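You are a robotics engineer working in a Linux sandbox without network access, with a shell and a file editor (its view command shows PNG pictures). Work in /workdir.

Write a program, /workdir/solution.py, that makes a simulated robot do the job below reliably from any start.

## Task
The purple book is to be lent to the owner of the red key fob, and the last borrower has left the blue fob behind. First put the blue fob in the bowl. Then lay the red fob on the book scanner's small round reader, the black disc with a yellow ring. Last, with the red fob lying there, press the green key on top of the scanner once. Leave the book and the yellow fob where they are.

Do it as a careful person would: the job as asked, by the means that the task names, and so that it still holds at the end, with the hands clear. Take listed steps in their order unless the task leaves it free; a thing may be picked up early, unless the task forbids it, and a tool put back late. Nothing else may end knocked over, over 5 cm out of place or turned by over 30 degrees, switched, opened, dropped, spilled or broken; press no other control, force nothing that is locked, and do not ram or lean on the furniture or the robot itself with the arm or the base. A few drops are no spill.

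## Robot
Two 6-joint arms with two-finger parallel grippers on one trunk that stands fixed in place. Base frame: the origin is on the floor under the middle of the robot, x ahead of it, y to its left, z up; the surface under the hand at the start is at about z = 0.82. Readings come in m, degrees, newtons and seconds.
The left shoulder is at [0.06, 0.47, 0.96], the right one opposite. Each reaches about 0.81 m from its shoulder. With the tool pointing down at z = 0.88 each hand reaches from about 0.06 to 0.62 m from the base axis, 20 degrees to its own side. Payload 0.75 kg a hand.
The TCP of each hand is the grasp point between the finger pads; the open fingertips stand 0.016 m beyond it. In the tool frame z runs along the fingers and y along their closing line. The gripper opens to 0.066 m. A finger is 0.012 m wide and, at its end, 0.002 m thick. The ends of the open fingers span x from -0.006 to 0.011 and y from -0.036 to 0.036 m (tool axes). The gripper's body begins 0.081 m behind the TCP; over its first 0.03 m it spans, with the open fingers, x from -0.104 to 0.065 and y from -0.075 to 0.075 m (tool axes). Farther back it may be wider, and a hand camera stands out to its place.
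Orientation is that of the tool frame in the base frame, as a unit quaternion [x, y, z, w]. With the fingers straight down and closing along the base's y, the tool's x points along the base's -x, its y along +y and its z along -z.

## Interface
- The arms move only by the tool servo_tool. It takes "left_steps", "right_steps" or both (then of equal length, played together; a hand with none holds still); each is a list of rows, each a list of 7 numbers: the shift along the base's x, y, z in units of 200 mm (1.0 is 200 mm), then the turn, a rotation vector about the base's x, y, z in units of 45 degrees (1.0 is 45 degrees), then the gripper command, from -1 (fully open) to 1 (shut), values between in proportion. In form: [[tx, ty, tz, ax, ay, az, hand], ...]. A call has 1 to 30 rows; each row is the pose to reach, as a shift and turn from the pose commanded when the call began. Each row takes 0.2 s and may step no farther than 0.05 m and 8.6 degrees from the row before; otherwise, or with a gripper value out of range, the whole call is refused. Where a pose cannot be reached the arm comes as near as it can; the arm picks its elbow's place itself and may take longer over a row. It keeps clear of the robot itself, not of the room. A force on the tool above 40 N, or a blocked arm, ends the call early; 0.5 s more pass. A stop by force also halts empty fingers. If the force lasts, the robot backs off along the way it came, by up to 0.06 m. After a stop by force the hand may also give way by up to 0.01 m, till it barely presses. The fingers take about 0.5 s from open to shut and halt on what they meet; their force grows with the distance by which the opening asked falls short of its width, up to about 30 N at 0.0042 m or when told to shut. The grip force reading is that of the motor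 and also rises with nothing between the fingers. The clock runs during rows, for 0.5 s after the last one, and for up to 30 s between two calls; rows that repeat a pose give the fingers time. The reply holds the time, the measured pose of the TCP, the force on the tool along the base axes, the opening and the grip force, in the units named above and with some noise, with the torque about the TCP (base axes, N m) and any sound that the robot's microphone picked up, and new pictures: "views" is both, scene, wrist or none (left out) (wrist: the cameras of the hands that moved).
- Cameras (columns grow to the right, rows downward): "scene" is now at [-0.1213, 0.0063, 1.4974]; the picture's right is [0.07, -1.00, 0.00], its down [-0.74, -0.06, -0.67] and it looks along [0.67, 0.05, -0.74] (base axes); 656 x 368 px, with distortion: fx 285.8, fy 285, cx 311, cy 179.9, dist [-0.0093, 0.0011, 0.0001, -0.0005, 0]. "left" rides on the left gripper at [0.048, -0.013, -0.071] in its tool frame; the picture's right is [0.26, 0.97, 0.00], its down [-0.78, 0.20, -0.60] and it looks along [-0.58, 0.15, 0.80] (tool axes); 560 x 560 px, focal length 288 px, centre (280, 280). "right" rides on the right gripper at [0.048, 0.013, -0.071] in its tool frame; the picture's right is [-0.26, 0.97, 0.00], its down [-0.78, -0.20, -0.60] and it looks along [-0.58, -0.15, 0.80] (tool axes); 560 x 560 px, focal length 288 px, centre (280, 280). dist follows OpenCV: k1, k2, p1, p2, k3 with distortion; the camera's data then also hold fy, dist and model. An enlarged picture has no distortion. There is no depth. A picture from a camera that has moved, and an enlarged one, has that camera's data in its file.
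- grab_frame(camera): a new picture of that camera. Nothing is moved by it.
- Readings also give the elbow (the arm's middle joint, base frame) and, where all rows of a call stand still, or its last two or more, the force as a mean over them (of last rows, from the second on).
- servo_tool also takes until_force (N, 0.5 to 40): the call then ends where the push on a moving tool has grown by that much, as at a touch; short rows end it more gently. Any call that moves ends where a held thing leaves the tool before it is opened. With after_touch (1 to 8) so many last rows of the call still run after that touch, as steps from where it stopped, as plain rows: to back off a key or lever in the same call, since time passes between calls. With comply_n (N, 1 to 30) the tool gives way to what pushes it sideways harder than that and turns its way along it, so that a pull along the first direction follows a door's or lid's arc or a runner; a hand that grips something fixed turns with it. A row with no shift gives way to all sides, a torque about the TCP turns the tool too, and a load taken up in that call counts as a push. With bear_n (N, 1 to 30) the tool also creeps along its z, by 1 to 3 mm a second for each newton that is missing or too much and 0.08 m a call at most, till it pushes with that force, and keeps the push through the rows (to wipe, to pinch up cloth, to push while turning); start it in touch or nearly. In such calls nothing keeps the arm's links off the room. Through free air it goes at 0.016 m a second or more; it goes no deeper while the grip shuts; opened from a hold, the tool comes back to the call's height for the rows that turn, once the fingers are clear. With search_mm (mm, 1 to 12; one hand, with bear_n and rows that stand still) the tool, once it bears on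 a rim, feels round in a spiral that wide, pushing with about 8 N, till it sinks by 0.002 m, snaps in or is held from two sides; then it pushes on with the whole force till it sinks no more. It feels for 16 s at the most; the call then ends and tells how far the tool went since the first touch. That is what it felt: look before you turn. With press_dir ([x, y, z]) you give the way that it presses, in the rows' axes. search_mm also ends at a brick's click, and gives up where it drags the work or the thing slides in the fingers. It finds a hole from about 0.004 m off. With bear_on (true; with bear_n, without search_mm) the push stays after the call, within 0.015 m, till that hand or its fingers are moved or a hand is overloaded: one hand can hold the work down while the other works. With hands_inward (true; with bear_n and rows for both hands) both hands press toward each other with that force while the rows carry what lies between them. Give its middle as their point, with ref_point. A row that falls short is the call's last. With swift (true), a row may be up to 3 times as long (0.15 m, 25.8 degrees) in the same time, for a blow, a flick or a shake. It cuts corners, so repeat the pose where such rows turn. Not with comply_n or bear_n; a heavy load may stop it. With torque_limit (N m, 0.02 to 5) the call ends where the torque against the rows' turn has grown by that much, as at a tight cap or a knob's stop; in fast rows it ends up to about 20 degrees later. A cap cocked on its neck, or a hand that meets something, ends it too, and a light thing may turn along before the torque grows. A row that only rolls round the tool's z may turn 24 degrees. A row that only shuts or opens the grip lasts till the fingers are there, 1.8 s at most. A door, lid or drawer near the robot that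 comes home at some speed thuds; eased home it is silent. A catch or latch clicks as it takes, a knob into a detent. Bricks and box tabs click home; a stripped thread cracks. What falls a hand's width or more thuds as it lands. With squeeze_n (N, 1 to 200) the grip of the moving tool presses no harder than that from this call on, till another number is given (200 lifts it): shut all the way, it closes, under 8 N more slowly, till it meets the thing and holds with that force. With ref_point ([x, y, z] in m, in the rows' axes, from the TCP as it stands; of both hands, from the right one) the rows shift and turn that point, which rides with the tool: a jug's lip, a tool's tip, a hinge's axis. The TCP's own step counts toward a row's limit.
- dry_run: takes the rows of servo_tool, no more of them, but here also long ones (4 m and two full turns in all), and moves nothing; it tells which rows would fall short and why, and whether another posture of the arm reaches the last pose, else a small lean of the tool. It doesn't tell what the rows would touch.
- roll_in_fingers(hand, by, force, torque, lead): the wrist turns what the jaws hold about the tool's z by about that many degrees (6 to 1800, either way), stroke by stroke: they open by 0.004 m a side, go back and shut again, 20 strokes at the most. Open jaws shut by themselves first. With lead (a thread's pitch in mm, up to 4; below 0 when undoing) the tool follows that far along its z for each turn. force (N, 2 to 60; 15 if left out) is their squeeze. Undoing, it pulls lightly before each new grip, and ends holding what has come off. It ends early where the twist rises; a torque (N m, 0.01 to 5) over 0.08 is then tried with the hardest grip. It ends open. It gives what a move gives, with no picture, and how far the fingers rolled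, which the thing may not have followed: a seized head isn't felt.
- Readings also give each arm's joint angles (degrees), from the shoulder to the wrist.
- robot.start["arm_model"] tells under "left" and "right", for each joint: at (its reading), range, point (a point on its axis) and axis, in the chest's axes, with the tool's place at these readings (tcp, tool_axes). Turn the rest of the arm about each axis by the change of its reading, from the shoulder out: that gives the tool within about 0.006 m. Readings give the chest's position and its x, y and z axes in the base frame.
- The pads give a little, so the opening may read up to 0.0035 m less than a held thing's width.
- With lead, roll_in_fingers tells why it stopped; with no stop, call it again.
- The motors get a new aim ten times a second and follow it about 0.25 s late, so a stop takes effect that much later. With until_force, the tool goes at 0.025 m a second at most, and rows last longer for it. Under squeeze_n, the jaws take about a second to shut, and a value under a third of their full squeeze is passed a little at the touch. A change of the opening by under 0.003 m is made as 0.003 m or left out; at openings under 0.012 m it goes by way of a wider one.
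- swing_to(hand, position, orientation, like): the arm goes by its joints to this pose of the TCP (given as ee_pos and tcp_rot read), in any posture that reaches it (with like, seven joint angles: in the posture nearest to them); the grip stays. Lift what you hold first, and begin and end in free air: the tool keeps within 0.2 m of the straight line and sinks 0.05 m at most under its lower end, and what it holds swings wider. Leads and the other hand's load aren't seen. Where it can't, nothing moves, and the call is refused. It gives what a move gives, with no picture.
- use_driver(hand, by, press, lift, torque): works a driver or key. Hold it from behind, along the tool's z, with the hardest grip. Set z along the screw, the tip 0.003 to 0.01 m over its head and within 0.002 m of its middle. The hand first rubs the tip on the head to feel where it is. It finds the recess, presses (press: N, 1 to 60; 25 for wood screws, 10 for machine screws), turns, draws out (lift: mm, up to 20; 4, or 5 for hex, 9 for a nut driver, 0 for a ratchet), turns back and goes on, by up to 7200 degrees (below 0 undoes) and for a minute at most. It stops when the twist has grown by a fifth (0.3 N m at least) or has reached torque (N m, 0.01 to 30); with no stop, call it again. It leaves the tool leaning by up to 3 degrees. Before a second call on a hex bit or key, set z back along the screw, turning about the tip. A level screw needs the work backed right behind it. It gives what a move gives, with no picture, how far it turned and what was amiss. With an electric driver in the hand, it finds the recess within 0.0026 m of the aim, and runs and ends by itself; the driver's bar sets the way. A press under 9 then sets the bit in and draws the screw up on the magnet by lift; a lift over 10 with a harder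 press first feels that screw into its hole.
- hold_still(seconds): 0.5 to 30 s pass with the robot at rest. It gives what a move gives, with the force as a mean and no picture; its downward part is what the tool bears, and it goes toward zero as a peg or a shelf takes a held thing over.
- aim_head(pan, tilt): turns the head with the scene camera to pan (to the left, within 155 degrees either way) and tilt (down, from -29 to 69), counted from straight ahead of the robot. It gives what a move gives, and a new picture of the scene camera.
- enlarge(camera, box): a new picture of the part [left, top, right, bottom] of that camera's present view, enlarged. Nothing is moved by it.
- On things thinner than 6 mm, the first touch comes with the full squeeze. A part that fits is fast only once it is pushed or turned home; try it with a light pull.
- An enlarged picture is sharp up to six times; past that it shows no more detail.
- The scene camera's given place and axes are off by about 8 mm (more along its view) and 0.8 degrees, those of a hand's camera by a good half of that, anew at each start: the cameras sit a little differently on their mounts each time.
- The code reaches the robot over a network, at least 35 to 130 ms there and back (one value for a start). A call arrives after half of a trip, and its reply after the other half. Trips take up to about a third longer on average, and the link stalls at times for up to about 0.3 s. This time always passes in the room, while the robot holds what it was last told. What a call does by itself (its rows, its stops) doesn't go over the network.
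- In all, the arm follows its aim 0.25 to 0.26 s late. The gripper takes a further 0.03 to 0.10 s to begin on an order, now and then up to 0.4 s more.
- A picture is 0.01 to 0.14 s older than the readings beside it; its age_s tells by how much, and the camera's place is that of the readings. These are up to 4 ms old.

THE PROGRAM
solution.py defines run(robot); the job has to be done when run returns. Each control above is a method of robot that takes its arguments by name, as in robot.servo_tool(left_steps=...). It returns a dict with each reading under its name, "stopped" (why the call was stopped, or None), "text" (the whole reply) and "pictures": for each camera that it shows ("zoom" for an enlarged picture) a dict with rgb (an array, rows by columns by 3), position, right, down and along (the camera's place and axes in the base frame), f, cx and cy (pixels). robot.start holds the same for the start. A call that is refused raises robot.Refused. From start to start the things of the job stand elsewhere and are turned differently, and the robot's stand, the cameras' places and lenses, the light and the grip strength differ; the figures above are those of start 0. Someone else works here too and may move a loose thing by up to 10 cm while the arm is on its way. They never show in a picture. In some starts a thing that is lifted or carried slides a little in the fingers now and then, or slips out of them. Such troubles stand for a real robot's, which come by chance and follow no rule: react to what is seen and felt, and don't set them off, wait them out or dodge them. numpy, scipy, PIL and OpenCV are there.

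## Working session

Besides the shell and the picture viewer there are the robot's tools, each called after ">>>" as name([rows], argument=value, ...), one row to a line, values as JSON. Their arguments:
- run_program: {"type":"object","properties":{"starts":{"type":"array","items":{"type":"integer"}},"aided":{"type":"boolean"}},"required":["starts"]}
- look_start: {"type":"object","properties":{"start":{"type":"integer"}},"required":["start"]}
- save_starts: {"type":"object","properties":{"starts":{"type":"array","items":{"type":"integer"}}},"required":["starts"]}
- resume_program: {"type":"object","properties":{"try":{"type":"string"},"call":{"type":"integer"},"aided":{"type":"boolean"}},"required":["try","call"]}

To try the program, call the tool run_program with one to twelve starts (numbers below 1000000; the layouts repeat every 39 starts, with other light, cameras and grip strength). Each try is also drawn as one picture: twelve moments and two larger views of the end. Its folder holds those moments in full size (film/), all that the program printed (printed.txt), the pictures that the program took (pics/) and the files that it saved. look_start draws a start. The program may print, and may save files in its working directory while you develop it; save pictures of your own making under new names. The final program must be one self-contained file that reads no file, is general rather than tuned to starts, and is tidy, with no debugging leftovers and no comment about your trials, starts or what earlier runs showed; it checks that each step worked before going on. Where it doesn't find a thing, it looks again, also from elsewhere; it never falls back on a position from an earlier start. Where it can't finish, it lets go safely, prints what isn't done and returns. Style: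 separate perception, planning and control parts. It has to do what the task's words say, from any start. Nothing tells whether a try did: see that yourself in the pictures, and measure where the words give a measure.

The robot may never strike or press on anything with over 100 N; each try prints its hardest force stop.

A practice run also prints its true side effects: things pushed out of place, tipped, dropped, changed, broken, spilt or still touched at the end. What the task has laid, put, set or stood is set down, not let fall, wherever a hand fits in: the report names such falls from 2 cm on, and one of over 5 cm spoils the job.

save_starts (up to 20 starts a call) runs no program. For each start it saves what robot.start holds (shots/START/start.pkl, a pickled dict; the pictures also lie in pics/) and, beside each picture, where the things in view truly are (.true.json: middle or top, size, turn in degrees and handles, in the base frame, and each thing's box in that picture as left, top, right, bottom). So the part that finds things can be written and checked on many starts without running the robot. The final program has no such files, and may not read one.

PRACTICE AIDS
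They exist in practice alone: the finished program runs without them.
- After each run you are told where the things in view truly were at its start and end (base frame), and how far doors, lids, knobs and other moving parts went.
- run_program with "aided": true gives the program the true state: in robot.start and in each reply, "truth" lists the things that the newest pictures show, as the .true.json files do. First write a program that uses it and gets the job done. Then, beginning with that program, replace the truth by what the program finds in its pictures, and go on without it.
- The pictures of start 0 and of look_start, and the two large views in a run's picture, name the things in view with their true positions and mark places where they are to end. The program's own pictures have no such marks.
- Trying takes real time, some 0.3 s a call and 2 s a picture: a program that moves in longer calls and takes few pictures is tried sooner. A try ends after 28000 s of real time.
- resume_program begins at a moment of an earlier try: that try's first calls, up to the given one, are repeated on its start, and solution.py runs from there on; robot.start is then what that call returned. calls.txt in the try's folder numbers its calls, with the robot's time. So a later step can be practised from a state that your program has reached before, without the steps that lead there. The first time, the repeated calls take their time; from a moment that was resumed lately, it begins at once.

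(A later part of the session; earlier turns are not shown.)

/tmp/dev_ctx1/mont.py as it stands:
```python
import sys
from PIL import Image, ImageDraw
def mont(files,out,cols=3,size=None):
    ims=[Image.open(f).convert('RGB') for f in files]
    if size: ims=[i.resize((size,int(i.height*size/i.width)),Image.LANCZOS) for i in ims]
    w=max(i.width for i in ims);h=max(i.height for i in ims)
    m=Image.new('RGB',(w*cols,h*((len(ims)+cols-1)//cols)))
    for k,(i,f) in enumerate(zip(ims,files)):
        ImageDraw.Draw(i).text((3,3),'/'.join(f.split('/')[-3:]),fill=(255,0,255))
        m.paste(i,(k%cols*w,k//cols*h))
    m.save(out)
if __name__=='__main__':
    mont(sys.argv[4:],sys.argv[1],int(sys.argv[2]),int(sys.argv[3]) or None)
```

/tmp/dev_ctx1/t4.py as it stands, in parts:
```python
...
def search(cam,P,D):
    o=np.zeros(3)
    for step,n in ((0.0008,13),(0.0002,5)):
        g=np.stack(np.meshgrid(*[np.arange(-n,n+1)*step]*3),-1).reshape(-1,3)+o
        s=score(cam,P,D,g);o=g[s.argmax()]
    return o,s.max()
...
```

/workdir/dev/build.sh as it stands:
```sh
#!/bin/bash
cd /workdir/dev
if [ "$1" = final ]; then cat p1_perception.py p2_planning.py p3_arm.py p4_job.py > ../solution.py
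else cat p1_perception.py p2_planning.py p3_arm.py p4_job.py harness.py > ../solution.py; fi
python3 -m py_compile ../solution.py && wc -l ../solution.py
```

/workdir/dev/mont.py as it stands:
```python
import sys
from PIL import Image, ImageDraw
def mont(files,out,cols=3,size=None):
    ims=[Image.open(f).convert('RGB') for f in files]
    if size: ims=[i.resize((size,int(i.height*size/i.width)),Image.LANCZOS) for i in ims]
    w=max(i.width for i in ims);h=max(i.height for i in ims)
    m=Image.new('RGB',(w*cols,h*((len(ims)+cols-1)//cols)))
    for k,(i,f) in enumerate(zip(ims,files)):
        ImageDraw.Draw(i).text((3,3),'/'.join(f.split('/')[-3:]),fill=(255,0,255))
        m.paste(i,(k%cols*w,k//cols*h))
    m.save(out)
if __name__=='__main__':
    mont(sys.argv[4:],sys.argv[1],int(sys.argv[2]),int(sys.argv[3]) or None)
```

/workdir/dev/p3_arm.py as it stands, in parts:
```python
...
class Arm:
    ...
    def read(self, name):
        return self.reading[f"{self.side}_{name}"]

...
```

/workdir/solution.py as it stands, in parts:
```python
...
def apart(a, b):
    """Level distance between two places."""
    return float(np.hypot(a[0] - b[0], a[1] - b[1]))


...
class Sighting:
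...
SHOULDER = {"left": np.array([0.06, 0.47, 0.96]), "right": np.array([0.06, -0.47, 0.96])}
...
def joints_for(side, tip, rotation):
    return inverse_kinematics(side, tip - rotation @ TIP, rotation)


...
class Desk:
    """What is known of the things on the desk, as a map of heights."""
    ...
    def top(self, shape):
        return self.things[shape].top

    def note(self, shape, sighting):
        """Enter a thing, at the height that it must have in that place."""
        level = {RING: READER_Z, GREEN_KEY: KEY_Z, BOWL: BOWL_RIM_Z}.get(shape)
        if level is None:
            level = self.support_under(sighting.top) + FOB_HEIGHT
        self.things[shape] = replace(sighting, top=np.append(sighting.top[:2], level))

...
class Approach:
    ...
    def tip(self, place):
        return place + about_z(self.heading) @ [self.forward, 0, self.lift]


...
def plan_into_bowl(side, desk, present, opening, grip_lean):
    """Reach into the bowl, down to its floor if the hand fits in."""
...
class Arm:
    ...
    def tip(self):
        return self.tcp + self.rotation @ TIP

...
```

```bash
cd /workdir/dev; cat p4_job.py; cat harness.py 2>/dev/null; cat summ.py; cat mkx.py; ls ../runs
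```

```text
# --------------------------------------------------------------------- the job

PARKED = {"left": (np.array([0.30, 0.42, 1.10]), leaning(20, 20)),
          "right": (np.array([0.32, -0.42, 1.10]), leaning(-30, 20))}
HEAD_LOOKS = (((0, 0, 0), 0.42), ((0.05, 0.12, 0.03), 0.26), ((-0.08, -0.15, 0), 0.28), ((0, 0, 0), 0.60))
HAND_LOOKS = ((0.45, -0.15, 1.06), (0.30, -0.25, 1.08), (0.36, 0.0, 1.06), (0.52, -0.32, 1.04))
FOB_SEEN_HEIGHT = 0.0055    # a fob's sloping wall makes it look this low
FOB_DROOP = 0.003           # a held fob touches down this much before the fingertips
ATTEMPTS = 12


class Job:
    def __init__(self, robot):
        self.robot = robot
        self.head = Head(robot)
        self.left, self.right = Arm(robot, "left"), Arm(robot, "right")
        self.desk = Desk()
        self.held = None            # the fob in the right hand, its grip and where it was taken from
        self.key_pressed = False

    def open_steps(self):
        """What is still to do, in its order."""
        steps = (("put the blue fob in the bowl", self.desk.blue_in_bowl, self.put_blue_in_bowl),
                 ("lay the red fob on the reader", self.desk.red_on_reader, self.lay_red_on_reader),
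                 ("press the green key", self.key_pressed, self.press_key))
        return [(words, action) for words, done, action in steps if not done]

    def work(self):
        """Take the open steps in turn, with a fresh look at the start, after a setback and at the end."""
        look_again = True
        for _ in range(ATTEMPTS):
            try:
                if look_again:
                    self.survey()
                    if not self.open_steps():
                        return
                self.open_steps()[0][1]()
                look_again = not self.open_steps()
            except (Setback, self.robot.Refused) as setback:
                print(f"Setback: {setback}")
                look_again = not self.right.holds_fob

    def finish(self):
        """Leave with empty hands, clear of everything."""
        for action in (self.put_back, self.park_hands):
            try:
                action()
            except (Setback, self.robot.Refused) as setback:
                print(f"Setback: {setback}")

    # Looking

    def survey(self):
        """Map the desk anew. What the head does not find, the right hand looks for from above."""
        self.park_hands()
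        known, desk = self.desk, Desk()
        for view in self.wide_views(desk):
            desk.take_in(view)
            if known.blue_in_bowl and BOWL in desk.things and BLUE_FOB not in desk.things:
                desk.note(BLUE_FOB, desk.things[BOWL])    # hidden by the bowl's wall
            missing = [s.name for s in (RING, BOWL, BLUE_FOB, RED_FOB) if s not in desk.things]
            if not missing:
                self.desk = desk
                return
        raise Setback(f"not found: {', '.join(missing)}")

    def wide_views(self, desk):
        for offset, half_width in HEAD_LOOKS:
            yield self.head.look_at(DESK_MIDDLE + offset, half_width)
        over_bowl = [desk.top(BOWL) + [-0.03, 0, 0.12]] if BOWL in desk.things else []
        for tip in over_bowl + list(np.array(HAND_LOOKS)):
            self.travel(self.right, tip, leaning(0, 35))
            yield self.right.look()

    def sight(self, view, shape, around, radius):
        """The best sighting of a thing near a place, or None."""
        sightings = find(view, shape, around[2], around, radius)
        if shape is BLUE_FOB:
            sightings = [s for s in sightings if not self.desk.is_blue_key(view, s)]
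        return sightings[0] if sightings and sightings[0].support > 0.55 else None

    def require(self, view, shape, around, radius):
        sighting = self.sight(view, shape, around, radius)
        if sighting is None:
            raise Setback(f"the {shape.name} is not where it was")
        return sighting

    def sight_held_fob(self, view):
        if not self.right.holds_fob:
            raise Setback(f"the {self.held[0].name} is not in the hand")
        return self.sight(view, self.held[0], self.right.tip + FOB_SEEN_HEIGHT * UP, 0.025)

    def confirm_red_on_reader(self):
        reader = self.desk.top(RING)
        view = self.head.look_at(reader, 0.18)
        rings = find_at_level(view, RING, READER_Z, reader, 0.05)
        fobs = find_at_level(view, RED_FOB, READER_Z + FOB_HEIGHT, reader, 0.05)
        if not (rings and fobs and apart(rings[0].top, fobs[0].top) < 0.015):
            raise Setback("the red fob is not seen on the reader")

    # Moving

    def travel(self, arm, tip, rotation):
        arm.follow(plan_route(arm.side, self.desk, arm.joints, arm.posture(tip, rotation), arm.opening))

    def park(self, arm):
        tip, rotation = PARKED[arm.side]
        if np.linalg.norm(arm.tip - tip) > 0.05:
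            arm.rise(DESK_Z + 0.17)
            if not arm.holds_fob:
                arm.set_fingers(FULL_OPENING)
            self.travel(arm, tip, rotation)

    def park_hands(self):
        self.park(self.left)
        self.park(self.right)

    def hover_over_fob(self, shape, wanted_lean):
        """Find a fob from above, wherever nearby it now lies, and line the hand up with it."""
        arm, desk = self.right, self.desk
        approach = plan_grip(arm.side, desk, shape, arm.joints, wanted_lean)
        for _ in range(4):
            self.travel(arm, approach.tip(desk.top(shape) + (HOVER - FOB_HEIGHT) * UP), approach.rotation)
            view = arm.look()
            ring = self.sight(view, RING, desk.top(RING), 0.04)
            if ring and apart(ring.top, arm.tip) < 0.1:
                desk.align(RING, ring)
            fob = self.require(view, shape, desk.top(shape), 0.13)
            desk.note(shape, fob)
            before, approach = approach, plan_grip(arm.side, desk, shape, arm.joints, wanted_lean)
            if apart(fob.top, arm.tip) < 0.025 and turn_between(before.heading, approach.heading) < 15:
                return fob, approach
        raise Setback(f"the hand did not settle over the {shape.name}")

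    def pick_up(self, shape, wanted_lean):
        arm = self.right
        if arm.holds_fob and self.held[0] is shape:
            return
        self.put_back()
        arm.set_fingers(FULL_OPENING)
        fob, approach = self.hover_over_fob(shape, wanted_lean)
        arm.opening = approach.opening
        for height in (0.055, 0.025, 0.014):
            arm.move(approach.tip(fob.top + (height - FOB_SEEN_HEIGHT) * UP), approach.rotation, 0.003)
            before, fob = fob, self.require(arm.look(), shape, fob.top, 0.015)
            if turn_between(2 * before.yaw, 2 * fob.yaw) > 30:
                raise Setback(f"the {shape.name} has been turned")
        surface = fob.top - FOB_SEEN_HEIGHT * UP
        arm.move(approach.tip(surface + 0.004 * UP), approach.rotation)
        arm.touch_down(surface[2])
        arm.set_fingers(0)
        self.held = (shape, approach, arm.tip)
        if not arm.holds_fob:
            raise Setback(f"the fingers missed the {shape.name}")
        del self.desk.things[shape]
        arm.rise(surface[2] + 0.035)

    def release(self, height):
        """Let go of the fob, and lift the open hand to a height."""
        arm = self.right
        arm.set_fingers(arm.read("width") + 0.010)
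        arm.rise(height)
        arm.set_fingers(FULL_OPENING)

    def put_back(self):
        """Set a fob that is still in the hand down where it came from."""
        arm = self.right
        if arm.holds_fob:
            _, approach, tip = self.held
            self.travel(arm, tip + 0.04 * UP, approach.rotation)
            arm.move(tip + 0.008 * UP, approach.rotation, 0.003)
            arm.touch_down(tip[2])
            self.release(tip[2] + HOVER)

    # The three steps

    def put_blue_in_bowl(self):
        arm, desk = self.right, self.desk
        self.pick_up(BLUE_FOB, plan_into_bowl(arm.side, desk, arm.joints, 0.042, 20).lean)
        for _ in range(4):
            approach = plan_into_bowl(arm.side, desk, arm.joints, arm.read("width") + 0.010, self.held[1].lean)
            self.travel(arm, approach.tip(desk.top(BOWL) + 0.04 * UP), approach.rotation)
            bowl = self.require(arm.look(), BOWL, desk.top(BOWL), 0.13)
            desk.note(BOWL, bowl)
            if apart(bowl.top, arm.tip) < 0.03:
                break
        else:
            raise Setback("the hand did not settle over the bowl")
        arm.move(approach.tip(bowl.top + 0.02 * UP), approach.rotation, 0.003)
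        view = arm.look()
        self.sight_held_fob(view)
        bowl = self.require(view, BOWL, bowl.top, 0.02)
        tip = approach.tip(bowl.top - (BOWL_RIM_Z - BOWL_FLOOR_Z - 2 * FOB_DROOP) * UP)
        arm.move(tip + 0.03 * UP, approach.rotation, 0.003)
        arm.move(tip + 0.006 * UP, approach.rotation)
        if approach.lift == 0:
            arm.touch_down(tip[2])
        self.release(bowl.top[2] + 0.045)

        view = arm.look()
        desk.note(BOWL, self.require(view, BOWL, bowl.top, 0.04))
        desk.note(BLUE_FOB, self.require(view, BLUE_FOB, tip + FOB_HEIGHT * UP, 0.08))

    def lay_red_on_reader(self):
        arm, desk = self.right, self.desk
        self.pick_up(RED_FOB, plan_laying(arm.side, desk, desk.top(RING), arm.joints, 0.045, 20).lean)
        reader = desk.top(RING)
        approach = plan_laying(arm.side, desk, reader, arm.joints, arm.read("width") + 0.010, self.held[1].lean)
        self.travel(arm, approach.tip(reader + 0.05 * UP), approach.rotation)
        to_tip = approach.tip(reader) - reader
        for height in (0.026, 0.015, 0.011):
            arm.move(reader + to_tip + height * UP, approach.rotation, 0.003)
            view = arm.look()
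            fob, ring = self.sight_held_fob(view), self.sight(view, RING, reader, 0.03)
            if fob:
                to_tip = (arm.tip - fob.top) * [1, 1, 0]
            if ring:
                reader = ring.top
        arm.move(reader + to_tip + 0.007 * UP, approach.rotation)
        arm.touch_down(reader[2] + FOB_DROOP)
        self.release(reader[2] + 0.06)

        view = arm.look()
        desk.align(RING, self.require(view, RING, reader, 0.03))
        desk.note(RED_FOB, self.require(view, RED_FOB, reader + FOB_HEIGHT * UP, 0.08))

    def press_key(self):
        arm, desk = self.left, self.desk
        self.park(self.right)
        approach = plan_press(arm.side, desk, arm.joints)
        key = desk.top(GREEN_KEY)
        self.travel(arm, approach.tip(key + HOVER * UP), approach.rotation)
        key = self.require(arm.look(), GREEN_KEY, key, 0.05).top
        for height in (0.05, 0.025, 0.016):
            arm.move(approach.tip(key + height * UP), approach.rotation, 0.003)
            key = self.require(arm.look(), GREEN_KEY, key, 0.02).top
        arm.set_fingers(0)
        arm.move(approach.tip(key + 0.012 * UP), approach.rotation, 0.002)

        self.confirm_red_on_reader()
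        clicks = arm.clicks
        try:
            arm.move(approach.tip(key + 0.003 * UP), approach.rotation)
            arm.press(key[2])
        finally:
            self.key_pressed = arm.clicks > clicks
        self.park(arm)
        self.robot.hold_still(seconds=3)
        slip = desk.on_scanner(SLIP_FROM_READER)
        print("slip", shows_paper(self.head.look_at(slip, 0.2), slip))


def run(robot):
    job = Job(robot)
    job.work()
    job.finish()
    for words, _ in job.open_steps():
        print(f"Not done: {words}.")


# ===== development harness =====
import pickle as _pk, traceback as _tb
np.set_printoptions(suppress=True,precision=4,linewidth=220)
_LOG=[]
class _Spy:
    def __init__(s,r): s._r=r;s.start=r.start;s.Refused=r.Refused
    def __getattr__(s,n):
        f=getattr(s._r,n)
        def g(**k):
            r=f(**k);r2=dict(r);r2['call']=n;_LOG.append(r2)
            ex=[l for l in r['text'].split('\n') if not l.startswith(('left_','right_','chest','head','clock')) and 'joints allow' not in l and 'times; it has' not in l]
            if ex or r.get('stopped'): _P('   !!',len(_LOG),n,r.get('stopped'),ex,loud=True)
            return r
        return g
_F=open('trace.txt','w')
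def _P(*a,loud=False):
    print(*a,file=_F);_F.flush()
    if loud: print(*a)
_send=Arm.send
def _s(self,commands,**o):
    try: _send(self,commands,**o)
    finally:
        _LOG[-1]['cmd']=(self.side,self.command.copy(),self.joints,self.sag.copy())
        if 'views' not in o: _P('  ',len(_LOG),self.side[0],self.reading['clock'],'tip',self.tip,'q',np.round(self.joints).astype(int),'dq',np.round(self.joints-self.command,1),'F',self.read('contact_force'),'w',self.read('width'),self.read('finger_force'))
Arm.send=_s
_look=Arm.look
def _l(self):
    v=_look(self);_LOG[-1]['mount']=self.mount_error.copy();_P(' look',len(_LOG),self.side,'tip',self.tip,'mount',np.round(self.mount_error*1e3,1),round(getattr(self,'contrast',0),2));return v
Arm.look=_l
def _wrap(cls,name,fmt):
    f=getattr(cls,name)
    def g(self,*a,**k):
        if fmt is None: _P('>>',name,*[x if not hasattr(x,'side') else x.side for x in a if getattr(x,'ndim',0)<2 and not isinstance(x,Shape)],*[x.name for x in a if isinstance(x,Shape)])
        r=f(self,*a,**k)
        if fmt: _P(fmt(self,a,r))
        return r
    setattr(cls,name,g)
for _n in('survey','pick_up','release','put_blue_in_bowl','lay_red_on_reader','press_key','travel'): _wrap(Job,_n,None)
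for _n in('touch_down','press','move'): _wrap(Arm,_n,None)
_wrap(Job,'sight',lambda s,a,r:f"   sight {a[1].name}: "+('None' if r is None else f"{r.top} yaw {r.yaw:.0f} sup {r.support:.2f}"))
_wrap(Desk,'take_in',lambda s,a,r:f"   map {len(_LOG)} "+'; '.join(f"{k.name} {v.top} {v.yaw:.0f} {v.support:.2f}" for k,v in s.things.items()))
_ba=best_approach
def best_approach(*a,**k):
    r=_ba(*a,**k);_P('   plan',r);return r
_run=run
def run(robot):
    try: _run(_Spy(robot))
    except Exception: _tb.print_exc();raise
    finally: _pk.dump(_LOG,open('log.pkl','wb'))
import sys,re,numpy as np
def vec(t): return np.array([float(x) for x in t.replace(',',' ').split()])
for d in sys.argv[1:]:
    L=open(d+'/trace.txt').read().split('\n');out=[];mount={};sup={};minq3=999;maxF=0
    for i,l in enumerate(L):
        m=re.match(r' look \d+ (\w+) tip .* mount \[(.*)\] (.*)',l)
        if m: mount[m[1]]=(vec(m[2]).tolist(),float(m[3]))
        m=re.match(r'   sight (.*): \[.*sup (.*)',l)
        if m: sup[m[1]]=min(sup.get(m[1],1),float(m[2]))
        m=re.search(r' q \[(.*?)\] dq .* F \[(.*?)\]',l)
        if m and int(l.split()[0])>8: minq3=min(minq3,vec(m[1])[2]);maxF=max(maxF,np.linalg.norm(vec(m[2])))
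        if l.startswith(('>> touch_down','>> press 0')):
            lev=float(l.split()[2]);zs=[];fs=[];ws=[]
            for k in L[i+1:]:
                if k.startswith('   !!'): continue
                m=re.search(r'tip \[(.*?)\] q.* F \[(.*?)\] w (\S+) (\S+)',k)
                if not m or (ws and abs(float(m[3])-ws[0])>0.004) or (zs and vec(m[1])[2]>zs[-1]+0.01): break
                zs.append(vec(m[1])[2]);fs.append(vec(m[2])[2]);ws.append(float(m[3]))
            if zs: out.append(f"{'K' if 'press' in l else 'o' if ws[0]>0.046 else 'h'}:{(min(zs)-lev)*1e3:+.1f}/{max(fs):.0f}N/{len(zs)}"+(f"/w{float(m[3])*1e3:.0f}" if m and ws[0]>0.046 else ''))
    print(d.split('/')[-1],' '.join(out),'| R',*mount.get('right',''),'L',*mount.get('left',''),'| q3',minq3,'F',round(maxF),{k[:3]:v for k,v in sup.items()})
# builds an experiment that replays the commanded postures of a logged run, from a call on, with a given squeeze
import pickle,sys,numpy as np
run,call,sq,last=sys.argv[1],int(sys.argv[2]),float(sys.argv[3]),sys.argv[4]
L=pickle.load(open(f'/workdir/runs/{run}/log.pkl','rb'))
side,cmd,q,sag=L[call-1]['cmd']
src=''.join(open(f'/workdir/dev/{f}').read() for f in('p1_perception.py','p2_planning.py','p3_arm.py'))
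src+=f'''
def run(robot):
    robot.start["pictures"]={{"right":{{"rgb":np.zeros((560,560,3))}}}}
    a=Arm(robot,'right');a.command=np.array({cmd.tolist()});a.sag=np.array({sag.tolist()});a.opening=0
    def p(t): print(t,a.reading['clock'],a.tip.round(4),a.read('width'),a.read('finger_force'),[(t['centre'],t['tilt']) for t in a.reading.get('truth',[]) if t['name']=='library fob'][:2])
    a.send([a.command]*6,squeeze_n={sq});p('shut')
    try:
        {last}
    except Setback as e: print(e);p('lost')
    a.reading=robot.hold_still(seconds=1);p('end')
'''
open('/workdir/solution.py','w').write(src)
003_start0
004_start0
005_start0
006_start0
007_start0
008_start0
008_start1
008_start2
008_start3
009_start10
009_start11
009_start12
009_start13
009_start14
009_start15
009_start4
009_start5
009_start6
009_start7
009_start8
009_start9
010_start8
```

```bash
cd /workdir; dev/build.sh final; python3 dev/summ.py runs/008* runs/009*; python3 - <<'E'
import re,glob
for d in sorted(glob.glob('runs/009*'))[:8]:
    L=open(d+'/trace.txt').read().split('\n')
    for i,l in enumerate(L):
        if l.startswith('>> touch_down'):
            lev=float(l.split()[2]);o=[]
            for k in [L[i-1]]+L[i+1:]:
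                m=re.search(r'tip \[(.*?)\] q.* F \[(.*?)\] w (\S+) (\S+)',k)
                if not m: break
                o.append(f"{(float(m[1].split()[2])-lev)*1e3:+.1f}/{float(m[2].split(',')[2]):.0f}")
                w=m[3]
            print(d[-7:],' '.join(o[:14]),w)
E
```

```text
1062 ../solution.py
008_start0 o:-1.1/12N/5/w32 h:+6.9/18N/5 o:-1.9/19N/5/w32 h:+4.2/13N/6 K:-2.0/11N/3 | R [-4.6, 1.2, -4.8] 0.77 L [-6.2, -1.4, 11.8] 0.53 | q3 52.0 F 25 {'rea': 0.64, 'blu': 0.93, 'bow': 0.62, 'red': 0.85, 'gre': 0.89}
008_start1 o:-0.7/12N/5/w32 h:+2.8/13N/5 o:-2.2/18N/6/w32 h:-0.4/10N/6 K:-2.8/10N/3 | R [5.2, 3.4, -5.4] 0.69 L [-3.2, 3.2, 7.4] 0.58 | q3 43.0 F 34 {'rea': 0.71, 'blu': 0.9, 'bow': 0.71, 'red': 0.81, 'gre': 0.83}
008_start2 o:-0.8/10N/5/w32 h:+3.2/13N/5 o:+2.2/12N/3/w44 h:+1.0/8N/6 K:-1.8/15N/3 | R [-2.2, -1.2, -2.2] 0.77 L [-5.0, -4.0, -6.0] 0.66 | q3 36.0 F 33 {'rea': 0.69, 'blu': 0.88, 'bow': 0.67, 'red': 0.69, 'gre': 0.9}
008_start3 o:+0.0/12N/4/w32 h:+5.0/14N/7 o:+1.5/14N/4/w32 h:+1.7/9N/6 K:-2.1/13N/3 | R [1.0, -1.2, -2.4] 0.75 L [-0.8, -7.8, -1.8] 0.47 | q3 38.0 F 30 {'rea': 0.64, 'blu': 0.82, 'bow': 0.69, 'red': 0.76, 'gre': 0.89}
009_start10 o:+2.3/12N/4/w32 h:-2.6/12N/6 o:+0.8/12N/4/w32 h:+2.0/6N/3 K:-2.4/13N/6 | R [-5.4, -3.6, -1.6] 0.74 L [0.6, -1.0, 3.6] 0.55 | q3 42.0 F 32 {'rea': 0.65, 'blu': 0.85, 'bow': 0.6, 'red': 0.89, 'gre': 0.92}
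009_start11 o:-1.5/11N/5/w32 o:-2.7/12N/5/w32 h:+0.8/7N/3 K:-2.5/14N/4 | R [2.0, -1.4, -0.2] 0.78 L [-7.6, 2.0, 1.2] 0.56 | q3 42.0 F 35 {'rea': 0.65, 'blu': 0.93, 'bow': 0.72, 'red': 0.9, 'gre': 0.88}
009_start12 o:-2.6/10N/5/w32 o:-1.2/13N/4/w32 h:-3.2/10N/6 K:-2.4/11N/4 | R [1.4, -1.8, 1.6] 0.71 L [2.8, 0.4, -2.4] 0.53 | q3 47.0 F 27 {'rea': 0.67, 'blu': 0.89, 'bow': 0.71, 'red': 0.88, 'gre': 0.86}
009_start13 o:-3.3/11N/5/w33 h:-2.9/10N/6 o:+0.2/12N/4/w32 h:-0.5/9N/5 K:-2.8/12N/4 | R [0.2, 1.6, -7.6] 0.79 L [2.4, 2.2, -1.6] 0.58 | q3 40.0 F 33 {'rea': 0.57, 'blu': 0.93, 'bow': 0.72, 'red': 0.82, 'gre': 0.85}
009_start14 o:-1.8/12N/4/w32 h:-4.1/12N/7 o:+0.9/12N/4/w32 h:-2.8/9N/5 K:-1.1/11N/3 | R [0.4, 2.0, 4.6] 0.75 L [6.8, -1.2, -5.0] 0.51 | q3 41.0 F 31 {'rea': 0.6, 'blu': 0.92, 'bow': 0.69, 'red': 0.86, 'gre': 0.89}
009_start15 o:-2.2/13N/5/w32 h:-4.4/12N/7 o:+1.9/14N/4/w32 h:-3.5/12N/6 K:-2.0/11N/4 | R [1.4, -9.2, 2.6] 0.75 L [-6.4, 2.2, 3.2] 0.64 | q3 49.0 F 25 {'rea': 0.64, 'blu': 0.88, 'bow': 0.67, 'red': 0.89, 'gre': 0.9}
009_start4 o:-0.3/9N/4/w32 h:-2.4/9N/7 o:-3.1/23N/6/w32 h:-3.5/10N/6 K:-2.6/12N/4 | R [3.2, -1.4, -3.4] 0.71 L [5.2, 4.0, -1.6] 0.61 | q3 55.0 F 27 {'rea': 0.61, 'blu': 0.88, 'bow': 0.75, 'red': 0.85, 'gre': 0.96}
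009_start5 o:+4.1/14N/5/w32 o:+0.0/7N/4/w32 h:-0.9/-1N/3 K:-1.7/10N/3 | R [-3.6, 4.2, 3.6] 0.55 L [3.8, 0.4, -8.8] 0.68 | q3 35.0 F 34 {'rea': 0.57, 'blu': 0.93, 'bow': 0.64, 'red': 0.82, 'gre': 0.89}
009_start6 o:-1.3/13N/5/w32 h:-3.5/12N/6 o:-2.5/20N/6/w32 h:-3.4/11N/6 K:-1.7/10N/4 | R [-6.2, -3.6, 3.2] 0.78 L [-4.6, -3.6, 0.8] 0.59 | q3 44.0 F 28 {'rea': 0.57, 'blu': 0.85, 'bow': 0.58, 'red': 0.88, 'gre': 0.96}
009_start7 o:-1.6/9N/5/w32 h:-3.7/8N/7 o:-2.3/13N/5/w32 h:-1.4/-1N/3 K:-2.0/13N/4 | R [-6.2, 0.6, -0.8] 0.73 L [-5.2, 2.2, 0.4] 0.48 | q3 37.0 F 31 {'rea': 0.62, 'blu': 0.9, 'bow': 0.68, 'red': 0.85, 'gre': 0.82}
009_start8 o:-1.6/9N/4/w32 | R [-5.0, -2.0, 5.2] 0.67 L | q3 42.0 F 36 {'rea': 1, 'blu': 0.89}
009_start9 o:-1.8/12N/5/w32 h:-3.9/8N/6 o:-1.7/12N/6/w32 o:-0.0/12N/4/w32 h:+2.1/-1N/3 K:-1.6/10N/4 | R [-0.8, -0.4, 3.6] 0.81 L [0.8, 1.6, 0.6] 0.53 | q3 43.0 F 28 {'rea': 0.75, 'blu': 0.86, 'bow': 0.69, 'red': 0.85, 'gre': 0.82}
start10 +4.8/6 +2.3/8 +2.3/9 +2.3/12 +2.3/8 +1.8/6 +27.6/-9 0.032
start10 +6.0/6 +3.7/5 +0.6/5 -2.5/7 -2.6/11 -2.5/12 -2.6/6 0.0323
start10 +3.5/6 +1.0/6 +0.9/9 +0.8/12 +0.8/6 +0.5/6 +28.6/-10 0.032
start10 +3.3/3 +2.0/4 +2.1/6 +2.0/1 0.032
start11 +4.7/6 +3.0/5 -0.5/6 -1.3/9 -1.5/11 -1.4/6 -1.4/5 +26.2/-10 0.0312
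start11 +3.1/6 +1.1/5 -1.5/4 -2.6/7 -2.7/12 -2.7/5 -2.8/4 +30.4/-8 0.0312
start11 +0.8/4 +0.8/4 +0.9/7 +0.9/2 0.0312
start12 +3.7/6 +0.5/5 -2.3/6 -2.5/8 -2.6/10 -2.5/3 -2.6/3 +27.5/-8 0.0321
start12 +2.9/6 +0.4/6 -1.2/8 -1.1/13 -1.2/5 -1.2/5 +32.7/-10 0.0318
start12 +2.0/3 +0.4/4 -1.3/5 -3.1/6 -3.2/7 -3.1/10 -3.0/3 0.0318
start13 -0.8/4 -1.4/5 -3.1/7 -3.2/10 -3.3/11 -3.3/7 -1.9/4 +30.5/-8 0.0328
start13 +4.5/7 +1.5/5 -0.5/5 -2.1/6 -2.6/7 -2.9/10 -2.8/6 0.0328
start13 +3.6/5 +1.2/5 +0.2/9 +0.2/12 +0.2/7 -0.1/6 +29.6/-9 0.032
start13 +5.3/5 +4.1/6 +0.0/5 +0.0/7 -0.5/9 -0.5/4 0.032
start14 +1.2/3 -0.5/4 -1.6/8 -1.8/12 -1.7/3 -1.8/2 +28.2/-9 0.0323
start14 +5.6/7 +3.1/6 +0.5/6 -1.4/6 -3.4/6 -4.0/9 -4.1/12 -4.1/5 0.0323
start14 +3.9/6 +1.8/5 +0.9/9 +1.0/12 +0.9/8 +0.5/9 +28.3/-10 0.0323
start14 +0.7/3 +0.1/4 -2.4/4 -2.8/9 -2.7/9 -2.8/6 0.0323
start15 +4.0/6 +1.6/6 -1.4/5 -2.2/9 -2.2/13 -2.2/6 -2.2/7 +27.6/-8 0.0323
start15 +6.0/6 +3.8/6 +1.4/6 -1.8/6 -4.2/6 -4.4/10 -4.3/12 -4.3/7 0.0323
start15 +4.1/7 +2.1/7 +2.0/12 +1.9/14 +1.9/8 +1.9/5 +29.3/-9 0.0321
start15 +3.9/5 +1.3/5 -0.7/6 -3.2/6 -3.4/8 -3.5/12 -3.5/2 0.0323
_start4 +1.6/4 +0.4/4 -0.3/7 -0.3/9 -0.3/4 -0.4/5 +29.0/-8 0.0324
_start4 +8.2/7 +6.8/7 +2.8/5 +0.7/7 -1.5/7 -2.1/8 -2.4/9 -2.4/5 0.0324
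_start4 +4.8/7 +2.3/8 -0.9/7 -2.8/6 -3.1/16 -3.1/23 -3.1/9 -3.0/4 +33.1/-11 0.0324
_start4 +5.0/4 +2.4/6 +0.5/6 -2.5/6 -3.3/10 -3.5/10 -3.5/4 0.0324
_start5 +4.7/7 +4.5/9 +4.5/11 +4.1/11 +4.1/14 +4.2/9 +4.2/8 +25.1/-8 0.032
_start5 +3.7/3 +1.5/3 +0.1/4 +0.0/7 +0.1/2 +0.0/2 +31.0/-9 0.0335
_start5 -0.8/-3 -0.6/-1 -0.6/-1 -0.9/-5 0.0324
```

```bash
cd /workdir; ls runs/009_start12 runs/009_start12/film; cat runs/009_start12/printed.txt; cat runs/009_start12/calls.txt | head -60; grep -v '^   [0-9]' runs/009_start12/trace.txt | cut -c1-220 | head -70
```

```text
runs/009_start12:
calls.txt
film
film.png
log.pkl
pics
printed.txt
solution.py
trace.txt

runs/009_start12/film:
00_0s.png
01_18s.png
02_30s.png
03_48s.png
04_59s.png
05_73s.png
06_85s.png
07_103s.png
08_122s.png
09_143s.png
10_153s.png
11_163s.png
   !! 29 servo_tool stopped in row 3 (right hand): the held thing left the tool; the commanded pose is now the measured one ['stopped in row 3 (right hand): the held thing left the tool; the commanded pose is now the measured one']
Setback: the right arm stopped: stopped in row 3 (right hand): the held thing left the tool; the commanded pose is now the measured one
   !! 97 servo_tool None ['heard: click']
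slip True
1 0.9 s servo_tool
2 5.9 s servo_tool
3 8.7 s servo_tool
4 9.4 s servo_tool
5 14.4 s servo_tool
6 17.2 s servo_tool
7 18.3 s aim_head
8 18.4 s enlarge
9 24.9 s servo_tool
10 25.6 s servo_tool
11 27.5 s servo_tool
12 28.4 s servo_tool
13 29.2 s servo_tool
14 30.4 s servo_tool
15 31.4 s servo_tool
16 32.2 s servo_tool
17 33.2 s servo_tool
18 34.0 s servo_tool
19 35.0 s servo_tool
20 36.0 s servo_tool
21 37.0 s servo_tool
22 37.9 s servo_tool
23 38.9 s servo_tool
24 39.9 s servo_tool
25 41.4 s servo_tool
26 42.6 s servo_tool
27 45.5 s servo_tool
28 46.3 s servo_tool
29 48.0 s servo_tool
30 49.6 s servo_tool
31 51.4 s servo_tool
32 55.2 s servo_tool
33 56.3 s aim_head
34 56.4 s enlarge
35 59.1 s aim_head
36 59.2 s enlarge
37 61.0 s aim_head
38 61.1 s enlarge
39 62.7 s aim_head
40 62.8 s enlarge
41 66.9 s servo_tool
42 67.7 s servo_tool
43 73.3 s servo_tool
44 78.3 s servo_tool
45 79.9 s servo_tool
46 80.6 s servo_tool
47 82.4 s servo_tool
48 83.2 s servo_tool
49 84.4 s servo_tool
50 85.2 s servo_tool
51 86.2 s servo_tool
52 87.0 s servo_tool
53 88.0 s servo_tool
54 89.0 s servo_tool
55 90.0 s servo_tool
56 91.0 s servo_tool
57 91.9 s servo_tool
58 93.5 s servo_tool
59 94.7 s servo_tool
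60 96.9 s servo_tool
>> survey
>> travel left [0.3  0.42 1.1 ]
>> travel right [ 0.32 -0.42  1.1 ]
   map 8 reader [ 0.4399 -0.0077  0.835 ] 173 0.67; green key [0.5317 0.1651 0.94  ] -174 0.93; bowl [ 0.5049 -0.1349  0.888 ] 175 1.00; blue fob [ 0.4336 -0.0152  0.844 ] 163 1.00; red fob [ 0.3402 -0.0546  0.829 ] 67 1
>> put_blue_in_bowl
   plan Approach(heading=0, lean=20, opening=0.042, cost=np.float64(0.7249378737412819), forward=-0.004, lift=0.0)
>> pick_up 20 blue fob
   plan Approach(heading=np.float64(347.6305234011837), lean=25, opening=np.float64(0.05169999523320143), cost=np.float64(0.8783406842838765), forward=-0.004, lift=0.0)
>> travel right [ 0.4297 -0.0143  0.925 ]
 look 10 right tip [ 0.426  -0.013   0.9164] mount [ 1.8 -2.2  1.8] 0.7
   sight reader: [ 0.4354 -0.0106  0.8347] yaw 148 sup 0.81
   sight blue fob: [ 0.4303 -0.0189  0.8435] yaw 170 sup 0.93
   plan Approach(heading=np.float64(354.6293795722142), lean=25, opening=np.float64(0.05169999523320143), cost=np.float64(0.4028304409706652), forward=-0.004, lift=0.0)
>> move [ 0.4263 -0.0185  0.893 ] 0.003
 look 13 right tip [ 0.4267 -0.0185  0.894 ] mount [ 1.8 -2.2  1.8] 0.7
   sight blue fob: [ 0.4308 -0.02    0.8428] yaw 169 sup 0.90
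>> move [ 0.4268 -0.0197  0.8623] 0.003
 look 16 right tip [ 0.4285 -0.0212  0.8616] mount [ 1.8 -2.2  1.8] 0.7
   sight blue fob: [ 0.432  -0.0211  0.841 ] yaw 169 sup 0.92
>> move [ 0.4281 -0.0207  0.8495] 0.003
 look 18 right tip [ 0.4289 -0.0201  0.851 ] mount [ 1.8 -2.2  1.8] 0.7
   sight blue fob: [ 0.4323 -0.0216  0.8406] yaw 169 sup 0.89
>> move [ 0.4284 -0.0213  0.8391]
>> touch_down 0.8350871624662566
   plan Approach(heading=-20, lean=25, opening=0.0421, cost=np.float64(0.7242371054188347), forward=0.006, lift=0.0)
>> travel right [ 0.506  -0.1399  0.928 ]
 look 28 right tip [ 0.5077 -0.1403  0.9281] mount [ 1.8 -2.2  1.8] 0.7
   sight bowl: [ 0.4986 -0.136   0.8853] yaw 150 sup 0.71
>> move [ 0.5042 -0.1381  0.9053] 0.003
   !! 29 servo_tool stopped in row 3 (right hand): the held thing left the tool; the commanded pose is now the measured one ['stopped in row 3 (right hand): the held thing left the tool; the commanded pose is now the mea
>> survey
>> travel right [ 0.32 -0.42  1.1 ]
   map 34 reader [ 0.4398 -0.0072  0.835 ] 100 1.00; green key [0.5315 0.165  0.94  ] -173 0.92; bowl [ 0.5046 -0.1349  0.888 ] 83 0.99; red fob [ 0.3401 -0.0546  0.829 ] 67 1.00; yellow fob [ 0.3294 -0.289   0.829 ] -13
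   map 36 reader [ 0.4398 -0.0072  0.835 ] 100 1.00; green key [0.5315 0.165  0.94  ] -173 0.92; bowl [ 0.5046 -0.1349  0.888 ] 83 0.99; red fob [ 0.3401 -0.0546  0.829 ] 67 1.00; yellow fob [ 0.3294 -0.289   0.829 ] -13
   map 38 reader [ 0.4398 -0.0072  0.835 ] 100 1.00; green key [0.5315 0.165  0.94  ] -173 0.92; bowl [ 0.5046 -0.1349  0.888 ] 83 0.99; red fob [ 0.3401 -0.0546  0.829 ] 67 1.00; yellow fob [ 0.3294 -0.289   0.829 ] -13
   map 40 reader [ 0.4398 -0.0072  0.835 ] 100 1.00; green key [0.5315 0.165  0.94  ] -173 0.92; bowl [ 0.5046 -0.1349  0.888 ] 83 0.99; red fob [ 0.3401 -0.0546  0.829 ] 67 1.00; yellow fob [ 0.3294 -0.289   0.829 ] -13
>> travel right [ 0.4746 -0.1349  1.008 ]
 look 42 right tip [ 0.4727 -0.1339  1.0038] mount [ 2.  -2.   1.8] 0.71
   map 42 reader [ 0.4398 -0.0072  0.835 ] 100 1.00; green key [0.5315 0.165  0.94  ] -173 0.92; bowl [ 0.5046 -0.1349  0.888 ] 83 0.99; red fob [ 0.3401 -0.0546  0.829 ] 67 1.00; yellow fob [ 0.3294 -0.289   0.829 ] -13
>> lay_red_on_reader
   plan Approach(heading=30, lean=20, opening=0.045, cost=np.float64(0.1396386341864495), forward=-0.004, lift=0.0)
>> pick_up 20 red fob
   plan Approach(heading=np.float64(67.48236244734443), lean=20, opening=np.float64(0.05160000000000001), cost=np.float64(0.9506327337350142), forward=-0.004, lift=0.0)
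>> travel right [ 0.3386 -0.0583  0.91  ]
 look 46 right tip [ 0.3402 -0.0604  0.9103] mount [ 1.6 -2.   1.8] 0.71
   sight reader: [ 0.4384 -0.0142  0.834 ] yaw 140 sup 0.67
   sight red fob: [ 0.3397 -0.0572  0.8288] yaw 63 sup 1.00
   plan Approach(heading=np.float64(68.33657856852142), lean=20, opening=np.float64(0.05169999523320143), cost=np.float64(0.12802757588358477), forward=-0.004, lift=0.0)
>> move [ 0.3382 -0.0609  0.8783] 0.003
 look 48 right tip [ 0.3388 -0.0619  0.8794] mount [ 1.6 -2.   1.8] 0.71
   sight red fob: [ 0.3409 -0.0578  0.8289] yaw 63 sup 1.00
>> move [ 0.3394 -0.0615  0.8484] 0.003
 look 50 right tip [ 0.3393 -0.0613  0.8483] mount [ 1.6 -2.   1.8] 0.71
   sight red fob: [ 0.3422 -0.0584  0.8281] yaw 62 sup 0.94
>> move [ 0.3407 -0.0621  0.8366] 0.003
 look 52 right tip [ 0.3403 -0.0624  0.8361] mount [ 1.6 -2.   1.8] 0.71
   sight red fob: [ 0.3426 -0.0587  0.8278] yaw 62 sup 0.93
>> move [ 0.3412 -0.0624  0.8263]
>> touch_down 0.8222705810547215
   plan Approach(heading=70, lean=20, opening=0.041800000000000004, cost=np.float64(0.0353700585839838), forward=-0.004, lift=0.0)
>> travel right [ 0.4384 -0.0109  0.885 ]
>> move [ 0.4384 -0.0109  0.861 ] 0.003
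 look 62 right tip [ 0.4409 -0.0122  0.8611] mount [ 1.6 -2.   1.8] 0.71
   sight red fob: [ 0.4416 -0.0083  0.8675] yaw 63 sup 0.92
   sight reader: [ 0.439  -0.0116  0.8368] yaw 145 sup 0.67
>> move [ 0.4383 -0.0155  0.8518] 0.003
 look 64 right tip [ 0.4368 -0.0155  0.8494] mount [ 1.6 -2.   1.8] 0.71
   sight red fob: [ 0.4379 -0.0116  0.857 ] yaw 63 sup 0.90
   sight reader: [ 0.4395 -0.0123  0.8365] yaw 143 sup 0.67
>> move [ 0.4384 -0.0162  0.8475] 0.003
```

```bash
cd /workdir; grep -E 'look|plan' runs/009_start5/trace.txt | cut -c1-200; ls runs/009_start5/pics | head -30; ls shots | tr '\n' ' '; python3 - <<'E'
import json,glob,sys,numpy as np
sys.path.insert(0,'/workdir')
import solution as S
np.set_printoptions(precision=3,suppress=True)
f=sorted(glob.glob('shots/0/pics/*scene*.true.json'))[0]
print(open(f).read()[:1500])
E
```

```text
   plan Approach(heading=20, lean=35, opening=0.042, cost=np.float64(4.721570184910931), forward=0.006, lift=0.01)
   plan Approach(heading=np.float64(363.1774401333798), lean=35, opening=np.float64(0.05169999523320143), cost=np.float64(0.21859486121594943), forward=-0.004, lift=0.0)
 look 10 right tip [ 0.4727 -0.0144  0.9128] mount [-6.4  1.6  9. ] 0.54
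   plan Approach(heading=np.float64(10.777156511225883), lean=35, opening=np.float64(0.05169999523320143), cost=np.float64(0.20426216640436035), forward=-0.004, lift=0.0)
 look 12 right tip [0.4788 0.0035 0.889 ] mount [-6.4  1.6  9. ] 0.54
 look 14 right tip [0.4791 0.0034 0.8599] mount [-6.4  1.6  9. ] 0.54
 look 16 right tip [0.4778 0.0008 0.8452] mount [-6.4  1.6  9. ] 0.54
   plan Approach(heading=20, lean=40, opening=0.042, cost=np.float64(3.9979832312227708), forward=0.006, lift=0.016)
 look 26 right tip [ 0.6637 -0.1209  0.9525] mount [-6.4  1.6  9. ] 0.54
 look 28 right tip [ 0.6656 -0.1223  0.9234] mount [-6.4  1.6  9. ] 0.54
 look 35 right tip [ 0.6657 -0.1214  0.9265] mount [-3.8  4.   1.4] 0.58
   plan Approach(heading=30, lean=25, opening=0.045, cost=np.float64(0.882445476115653), forward=-0.004, lift=0.0)
   plan Approach(heading=np.float64(95.3646357577682), lean=25, opening=np.float64(0.05160000000000001), cost=np.float64(0.9518817083985011), forward=-0.004, lift=0.0)
 look 39 right tip [ 0.364  -0.0479  0.9204] mount [-3.8  4.   3.8] 0.55
   plan Approach(heading=np.float64(92.53675111964367), lean=25, opening=np.float64(0.05160000000000001), cost=np.float64(0.004213642296190727), forward=-0.004, lift=0.0)
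 look 41 right tip [ 0.3745 -0.0473  0.8822] mount [-3.8  4.   3.8] 0.55
 look 43 right tip [ 0.3735 -0.0528  0.8515] mount [-3.8  4.   3.8] 0.55
 look 45 right tip [ 0.3719 -0.0556  0.8388] mount [-3.8  4.   3.8] 0.55
   plan Approach(heading=60, lean=25, opening=0.043500000000000004, cost=np.float64(0.4067268811805582), forward=-0.004, lift=0.0)
 look 55 right tip [0.4806 0.0014 0.863 ] mount [-3.8  4.   3.8] 0.55
 look 57 right tip [0.4836 0.0029 0.8522] mount [-3.8  4.   3.8] 0.55
 look 59 right tip [0.4811 0.0025 0.8429] mount [-3.8  4.   3.8] 0.55
 look 67 right tip [ 0.4878 -0.0067  0.8989] mount [-3.6  4.2  3.6] 0.55
   plan Approach(heading=-20, lean=30, opening=0.0, cost=np.float64(0.4526576742648326), forward=-0.002, lift=0.0)
 look 73 left tip [0.5789 0.1696 1.0202] mount [ 3.4  0.4 -8.6] 0.64
 look 75 left tip [0.5796 0.1619 0.9868] mount [ 3.8  0.4 -8.6] 0.67
 look 77 left tip [0.5776 0.1618 0.9636] mount [ 4.   0.2 -8.6] 0.67
 look 79 left tip [0.58   0.16   0.9569] mount [ 3.8  0.4 -8.8] 0.68
000_left.json
000_left.png
000_right.json
000_right.png
000_scene.json
000_scene.png
009_scene.json
009_scene.png
010_zoom.json
010_zoom.png
013_right.json
013_right.png
015_right.json
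015_right.png
017_right.json
017_right.png
020_right.json
020_right.png
032_right.json
032_right.png
034_right.json
034_right.png
043_right.json
043_right.png
049_right.json
049_right.png
051_right.json
051_right.png
054_right.json
054_right.png
0 1 10 11 12 13 14 15 16 17 18 19 2 20 21 22 23 24 25 3 4 5 6 7 8 9 {"time_s": 0.0, "things": [{"name": "library fob", "centre": [0.44, -0.11, 0.839], "size": [0.034, 0.046, 0.009], "yaw": -90.0, "tilt": 0, "foot_top_z": [0.835, 0.844], "box": [358, 183, 370, 196]}, {"name": "cereal bowl", "centre": [0.465, -0.243, 0.854], "size": [0.15, 0.148, 0.068], "yaw": 149.0, "tilt": 0, "foot_top_z": [0.82, 0.888], "box": [386, 157, 439, 200]}, {"name": "library fob", "centre": [0.304, -0.169, 0.824], "size": [0.034, 0.046, 0.009], "yaw": -39.0, "tilt": 0, "foot_top_z": [0.82, 0.829], "box": [380, 226, 396, 240]}, {"name": "book scanner fob reader", "top": [0.44, -0.11, 0.835], "size": [0.066, 0.066], "yaw": -90.0}, {"name": "book scanner lend key", "centre": [0.533, 0.06, 0.936], "handles": [[0.533, 0.06, 0.94]], "moves": "slides", "axis": [0.0, 0.0, -1.0], "now": -0.0, "shut_open": [0.0, 0.004], "box": [305, 139, 314, 146]}, {"name": "book scanner return key", "centre": [0.533, 0.0, 0.936], "handles": [[0.533, 0.0, 0.94]], "moves": "slides", "axis": [0.0, 0.0, -1.0], "now": -0.0, "shut_open": [0.0, 0.004], "box": [325, 139, 333, 146]}, {"name": "book", "centre": [0.498, 0.185, 0.851], "size": [0.032, 0.115, 0.18], "yaw": 90.0, "tilt": 90, "foot_top_z": [0.835, 0.867], "box": [235, 151, 296, 187]}, {"name": "library fob", "centre": [0.33, -0.39, 0.824], "size": [0.034, 0.046, 0.009], "yaw": -50.0, "tilt": 0, "foot_top_z": [0.82, 0.829], "box": [462, 223, 478, 237]}]}
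```

```bash
cd /workdir; python3 dev/mont.py /tmp/m.png 3 560 runs/009_start5/pics/000_right.png runs/009_start5/pics/013_right.png runs/009_start5/pics/043_right.png runs/009_start5/pics/049_right.png runs/009_start5/pics/000_left.png runs/009_start5/pics/032_right.png; python3 - <<'E'
import json,glob,sys,numpy as np
sys.path.insert(0,'/workdir')
import solution as S
np.set_printoptions(precision=3,suppress=True)
for s in range(26):
    T=json.load(open(glob.glob(f'shots/{s}/pics/*scene*.true.json')[0]))['things']
    g=lambda n:[t for t in T if t['name']==n]
    d=S.Desk()
    if not g('cereal bowl') or not g('book scanner fob reader') or not g('book scanner lend key'): print(s,'missing');continue
    d.note(S.RING,S.Sighting(np.array(g('book scanner fob reader')[0]['top']),0,1))
    d.note(S.GREEN_KEY,S.Sighting(np.array(g('book scanner lend key')[0]['centre']),0,1))
    d.note(S.BOWL,S.Sighting(np.array(g('cereal bowl')[0]['centre']),0,1))
    p=S.plan_into_bowl('right',d,np.zeros(6),0.042,20)
    floor=np.append(d.top(S.BOWL)[:2],S.BOWL_FLOOR_Z)
    print(s,d.top(S.BOWL),round(S.apart(floor,S.SHOULDER['right']),3),p.heading,p.lean,p.forward,p.lift,round(p.cost,2),S.joints_for('right',p.tip(floor),p.rotation).round(0), 'bowl-ring',round(S.apart(floor,d.top(S.RING)),3))
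E
```

```text
0 [ 0.465 -0.243  0.888] 0.464 -150 20 0.006 0.0 0.75 [29. 43. 67. -0. 89. -1.] bowl-ring 0.135
1 [ 0.472 -0.135  0.888] 0.531 120 20 -0.004 0.0 1.0 [31. 42. 70. 21. 69. 83.] bowl-ring 0.129
2 [ 0.525 -0.085  0.888] 0.604 20 20 -0.004 0.0 1.27 [  42.   44.   66.  -10.   52. -153.] bowl-ring 0.151
3 [ 0.542 -0.101  0.888] 0.607 50 20 -0.004 0.0 1.31 [ 36.  44.  66.   6.  51. 162.] bowl-ring 0.174
4 [ 0.592 -0.188  0.888] 0.602 10 20 -0.004 0.0 1.26 [  30.   44.   67.   -9.   51. -155.] bowl-ring 0.199
5 [ 0.657 -0.132  0.888] 0.686 20 35 0.006 0.01 5.18 [  31.   55.   48.  -10.   43. -163.] bowl-ring 0.207
6 [ 0.447 -0.188  0.888] 0.479 -100 20 0.006 0.0 0.87 [ 41.  43.  68. -12.  85. -36.] bowl-ring 0.128
7 [ 0.519 -0.157  0.888] 0.556 -30 20 -0.004 0.0 1.06 [  42.   43.   68.  -21.   64. -100.] bowl-ring 0.167
8 [ 0.558 -0.132  0.888] 0.602 50 20 -0.004 0.0 1.26 [ 32.  43.  68.   8.  50. 158.] bowl-ring 0.123
9 [ 0.595 -0.132  0.888] 0.633 20 25 0.006 0.0 1.78 [  34.   49.   58.   -8.   49. -162.] bowl-ring 0.197
10 [ 0.504 -0.208  0.888] 0.516 -60 20 -0.004 0.0 0.97 [ 39.  42.  71. -21.  72. -74.] bowl-ring 0.161
11 [ 0.595 -0.139  0.888] 0.629 20 25 0.006 0.0 1.66 [  34.   48.   60.   -8.   48. -163.] bowl-ring 0.202
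12 [ 0.503 -0.137  0.888] 0.554 100 20 -0.004 0.0 1.06 [ 30.  42.  70.  21.  63. 101.] bowl-ring 0.142
13 [ 0.514 -0.135  0.888] 0.564 -20 20 -0.004 0.0 1.09 [  43.   43.   69.  -20.   61. -108.] bowl-ring 0.145
14 [ 0.49  -0.145  0.888] 0.539 -40 20 -0.004 0.0 1.02 [ 45.  43.  68. -22.  68. -87.] bowl-ring 0.144
15 [ 0.53  -0.172  0.888] 0.557 -30 20 -0.004 0.0 1.07 [  40.   43.   69.  -21.   63. -101.] bowl-ring 0.144
16 [ 0.501 -0.161  0.888] 0.538 -40 20 -0.004 0.0 1.02 [ 43.  42.  70. -22.  67. -89.] bowl-ring 0.163
17 [ 0.46  -0.134  0.888] 0.522 130 20 -0.004 0.0 0.98 [32. 43. 68. 21. 73. 75.] bowl-ring 0.126
18 [ 0.586 -0.198  0.888] 0.592 60 20 -0.004 0.0 1.2 [ 23.  43.  67.  15.  54. 136.] bowl-ring 0.201
19 [ 0.532 -0.222  0.888] 0.533 110 20 -0.004 0.0 1.01 [20. 43. 68. 21. 70. 82.] bowl-ring 0.186
20 [ 0.518 -0.147  0.888] 0.56 -20 20 -0.004 0.0 1.09 [  42.   42.   71.  -21.   60. -109.] bowl-ring 0.158
21 [ 0.595 -0.151  0.888] 0.623 40 25 0.006 0.0 1.52 [ 29.  46.  63.   6.  46. 166.] bowl-ring 0.176
22 [ 0.526 -0.13   0.888] 0.577 -10 20 -0.004 0.0 1.13 [  42.   43.   68.  -19.   57. -119.] bowl-ring 0.148
23 [ 0.464 -0.087  0.888] 0.557 -20 20 -0.004 0.0 1.07 [  51.   43.   68.  -21.   63. -100.] bowl-ring 0.129
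24 [ 0.525 -0.091  0.888] 0.6 60 20 -0.004 0.0 1.24 [ 36.  43.  67.  10.  51. 151.] bowl-ring 0.156
25 [ 0.439 -0.136  0.888] 0.505 -60 20 -0.004 0.0 0.94 [ 49.  42.  69. -19.  76. -64.] bowl-ring 0.126
```

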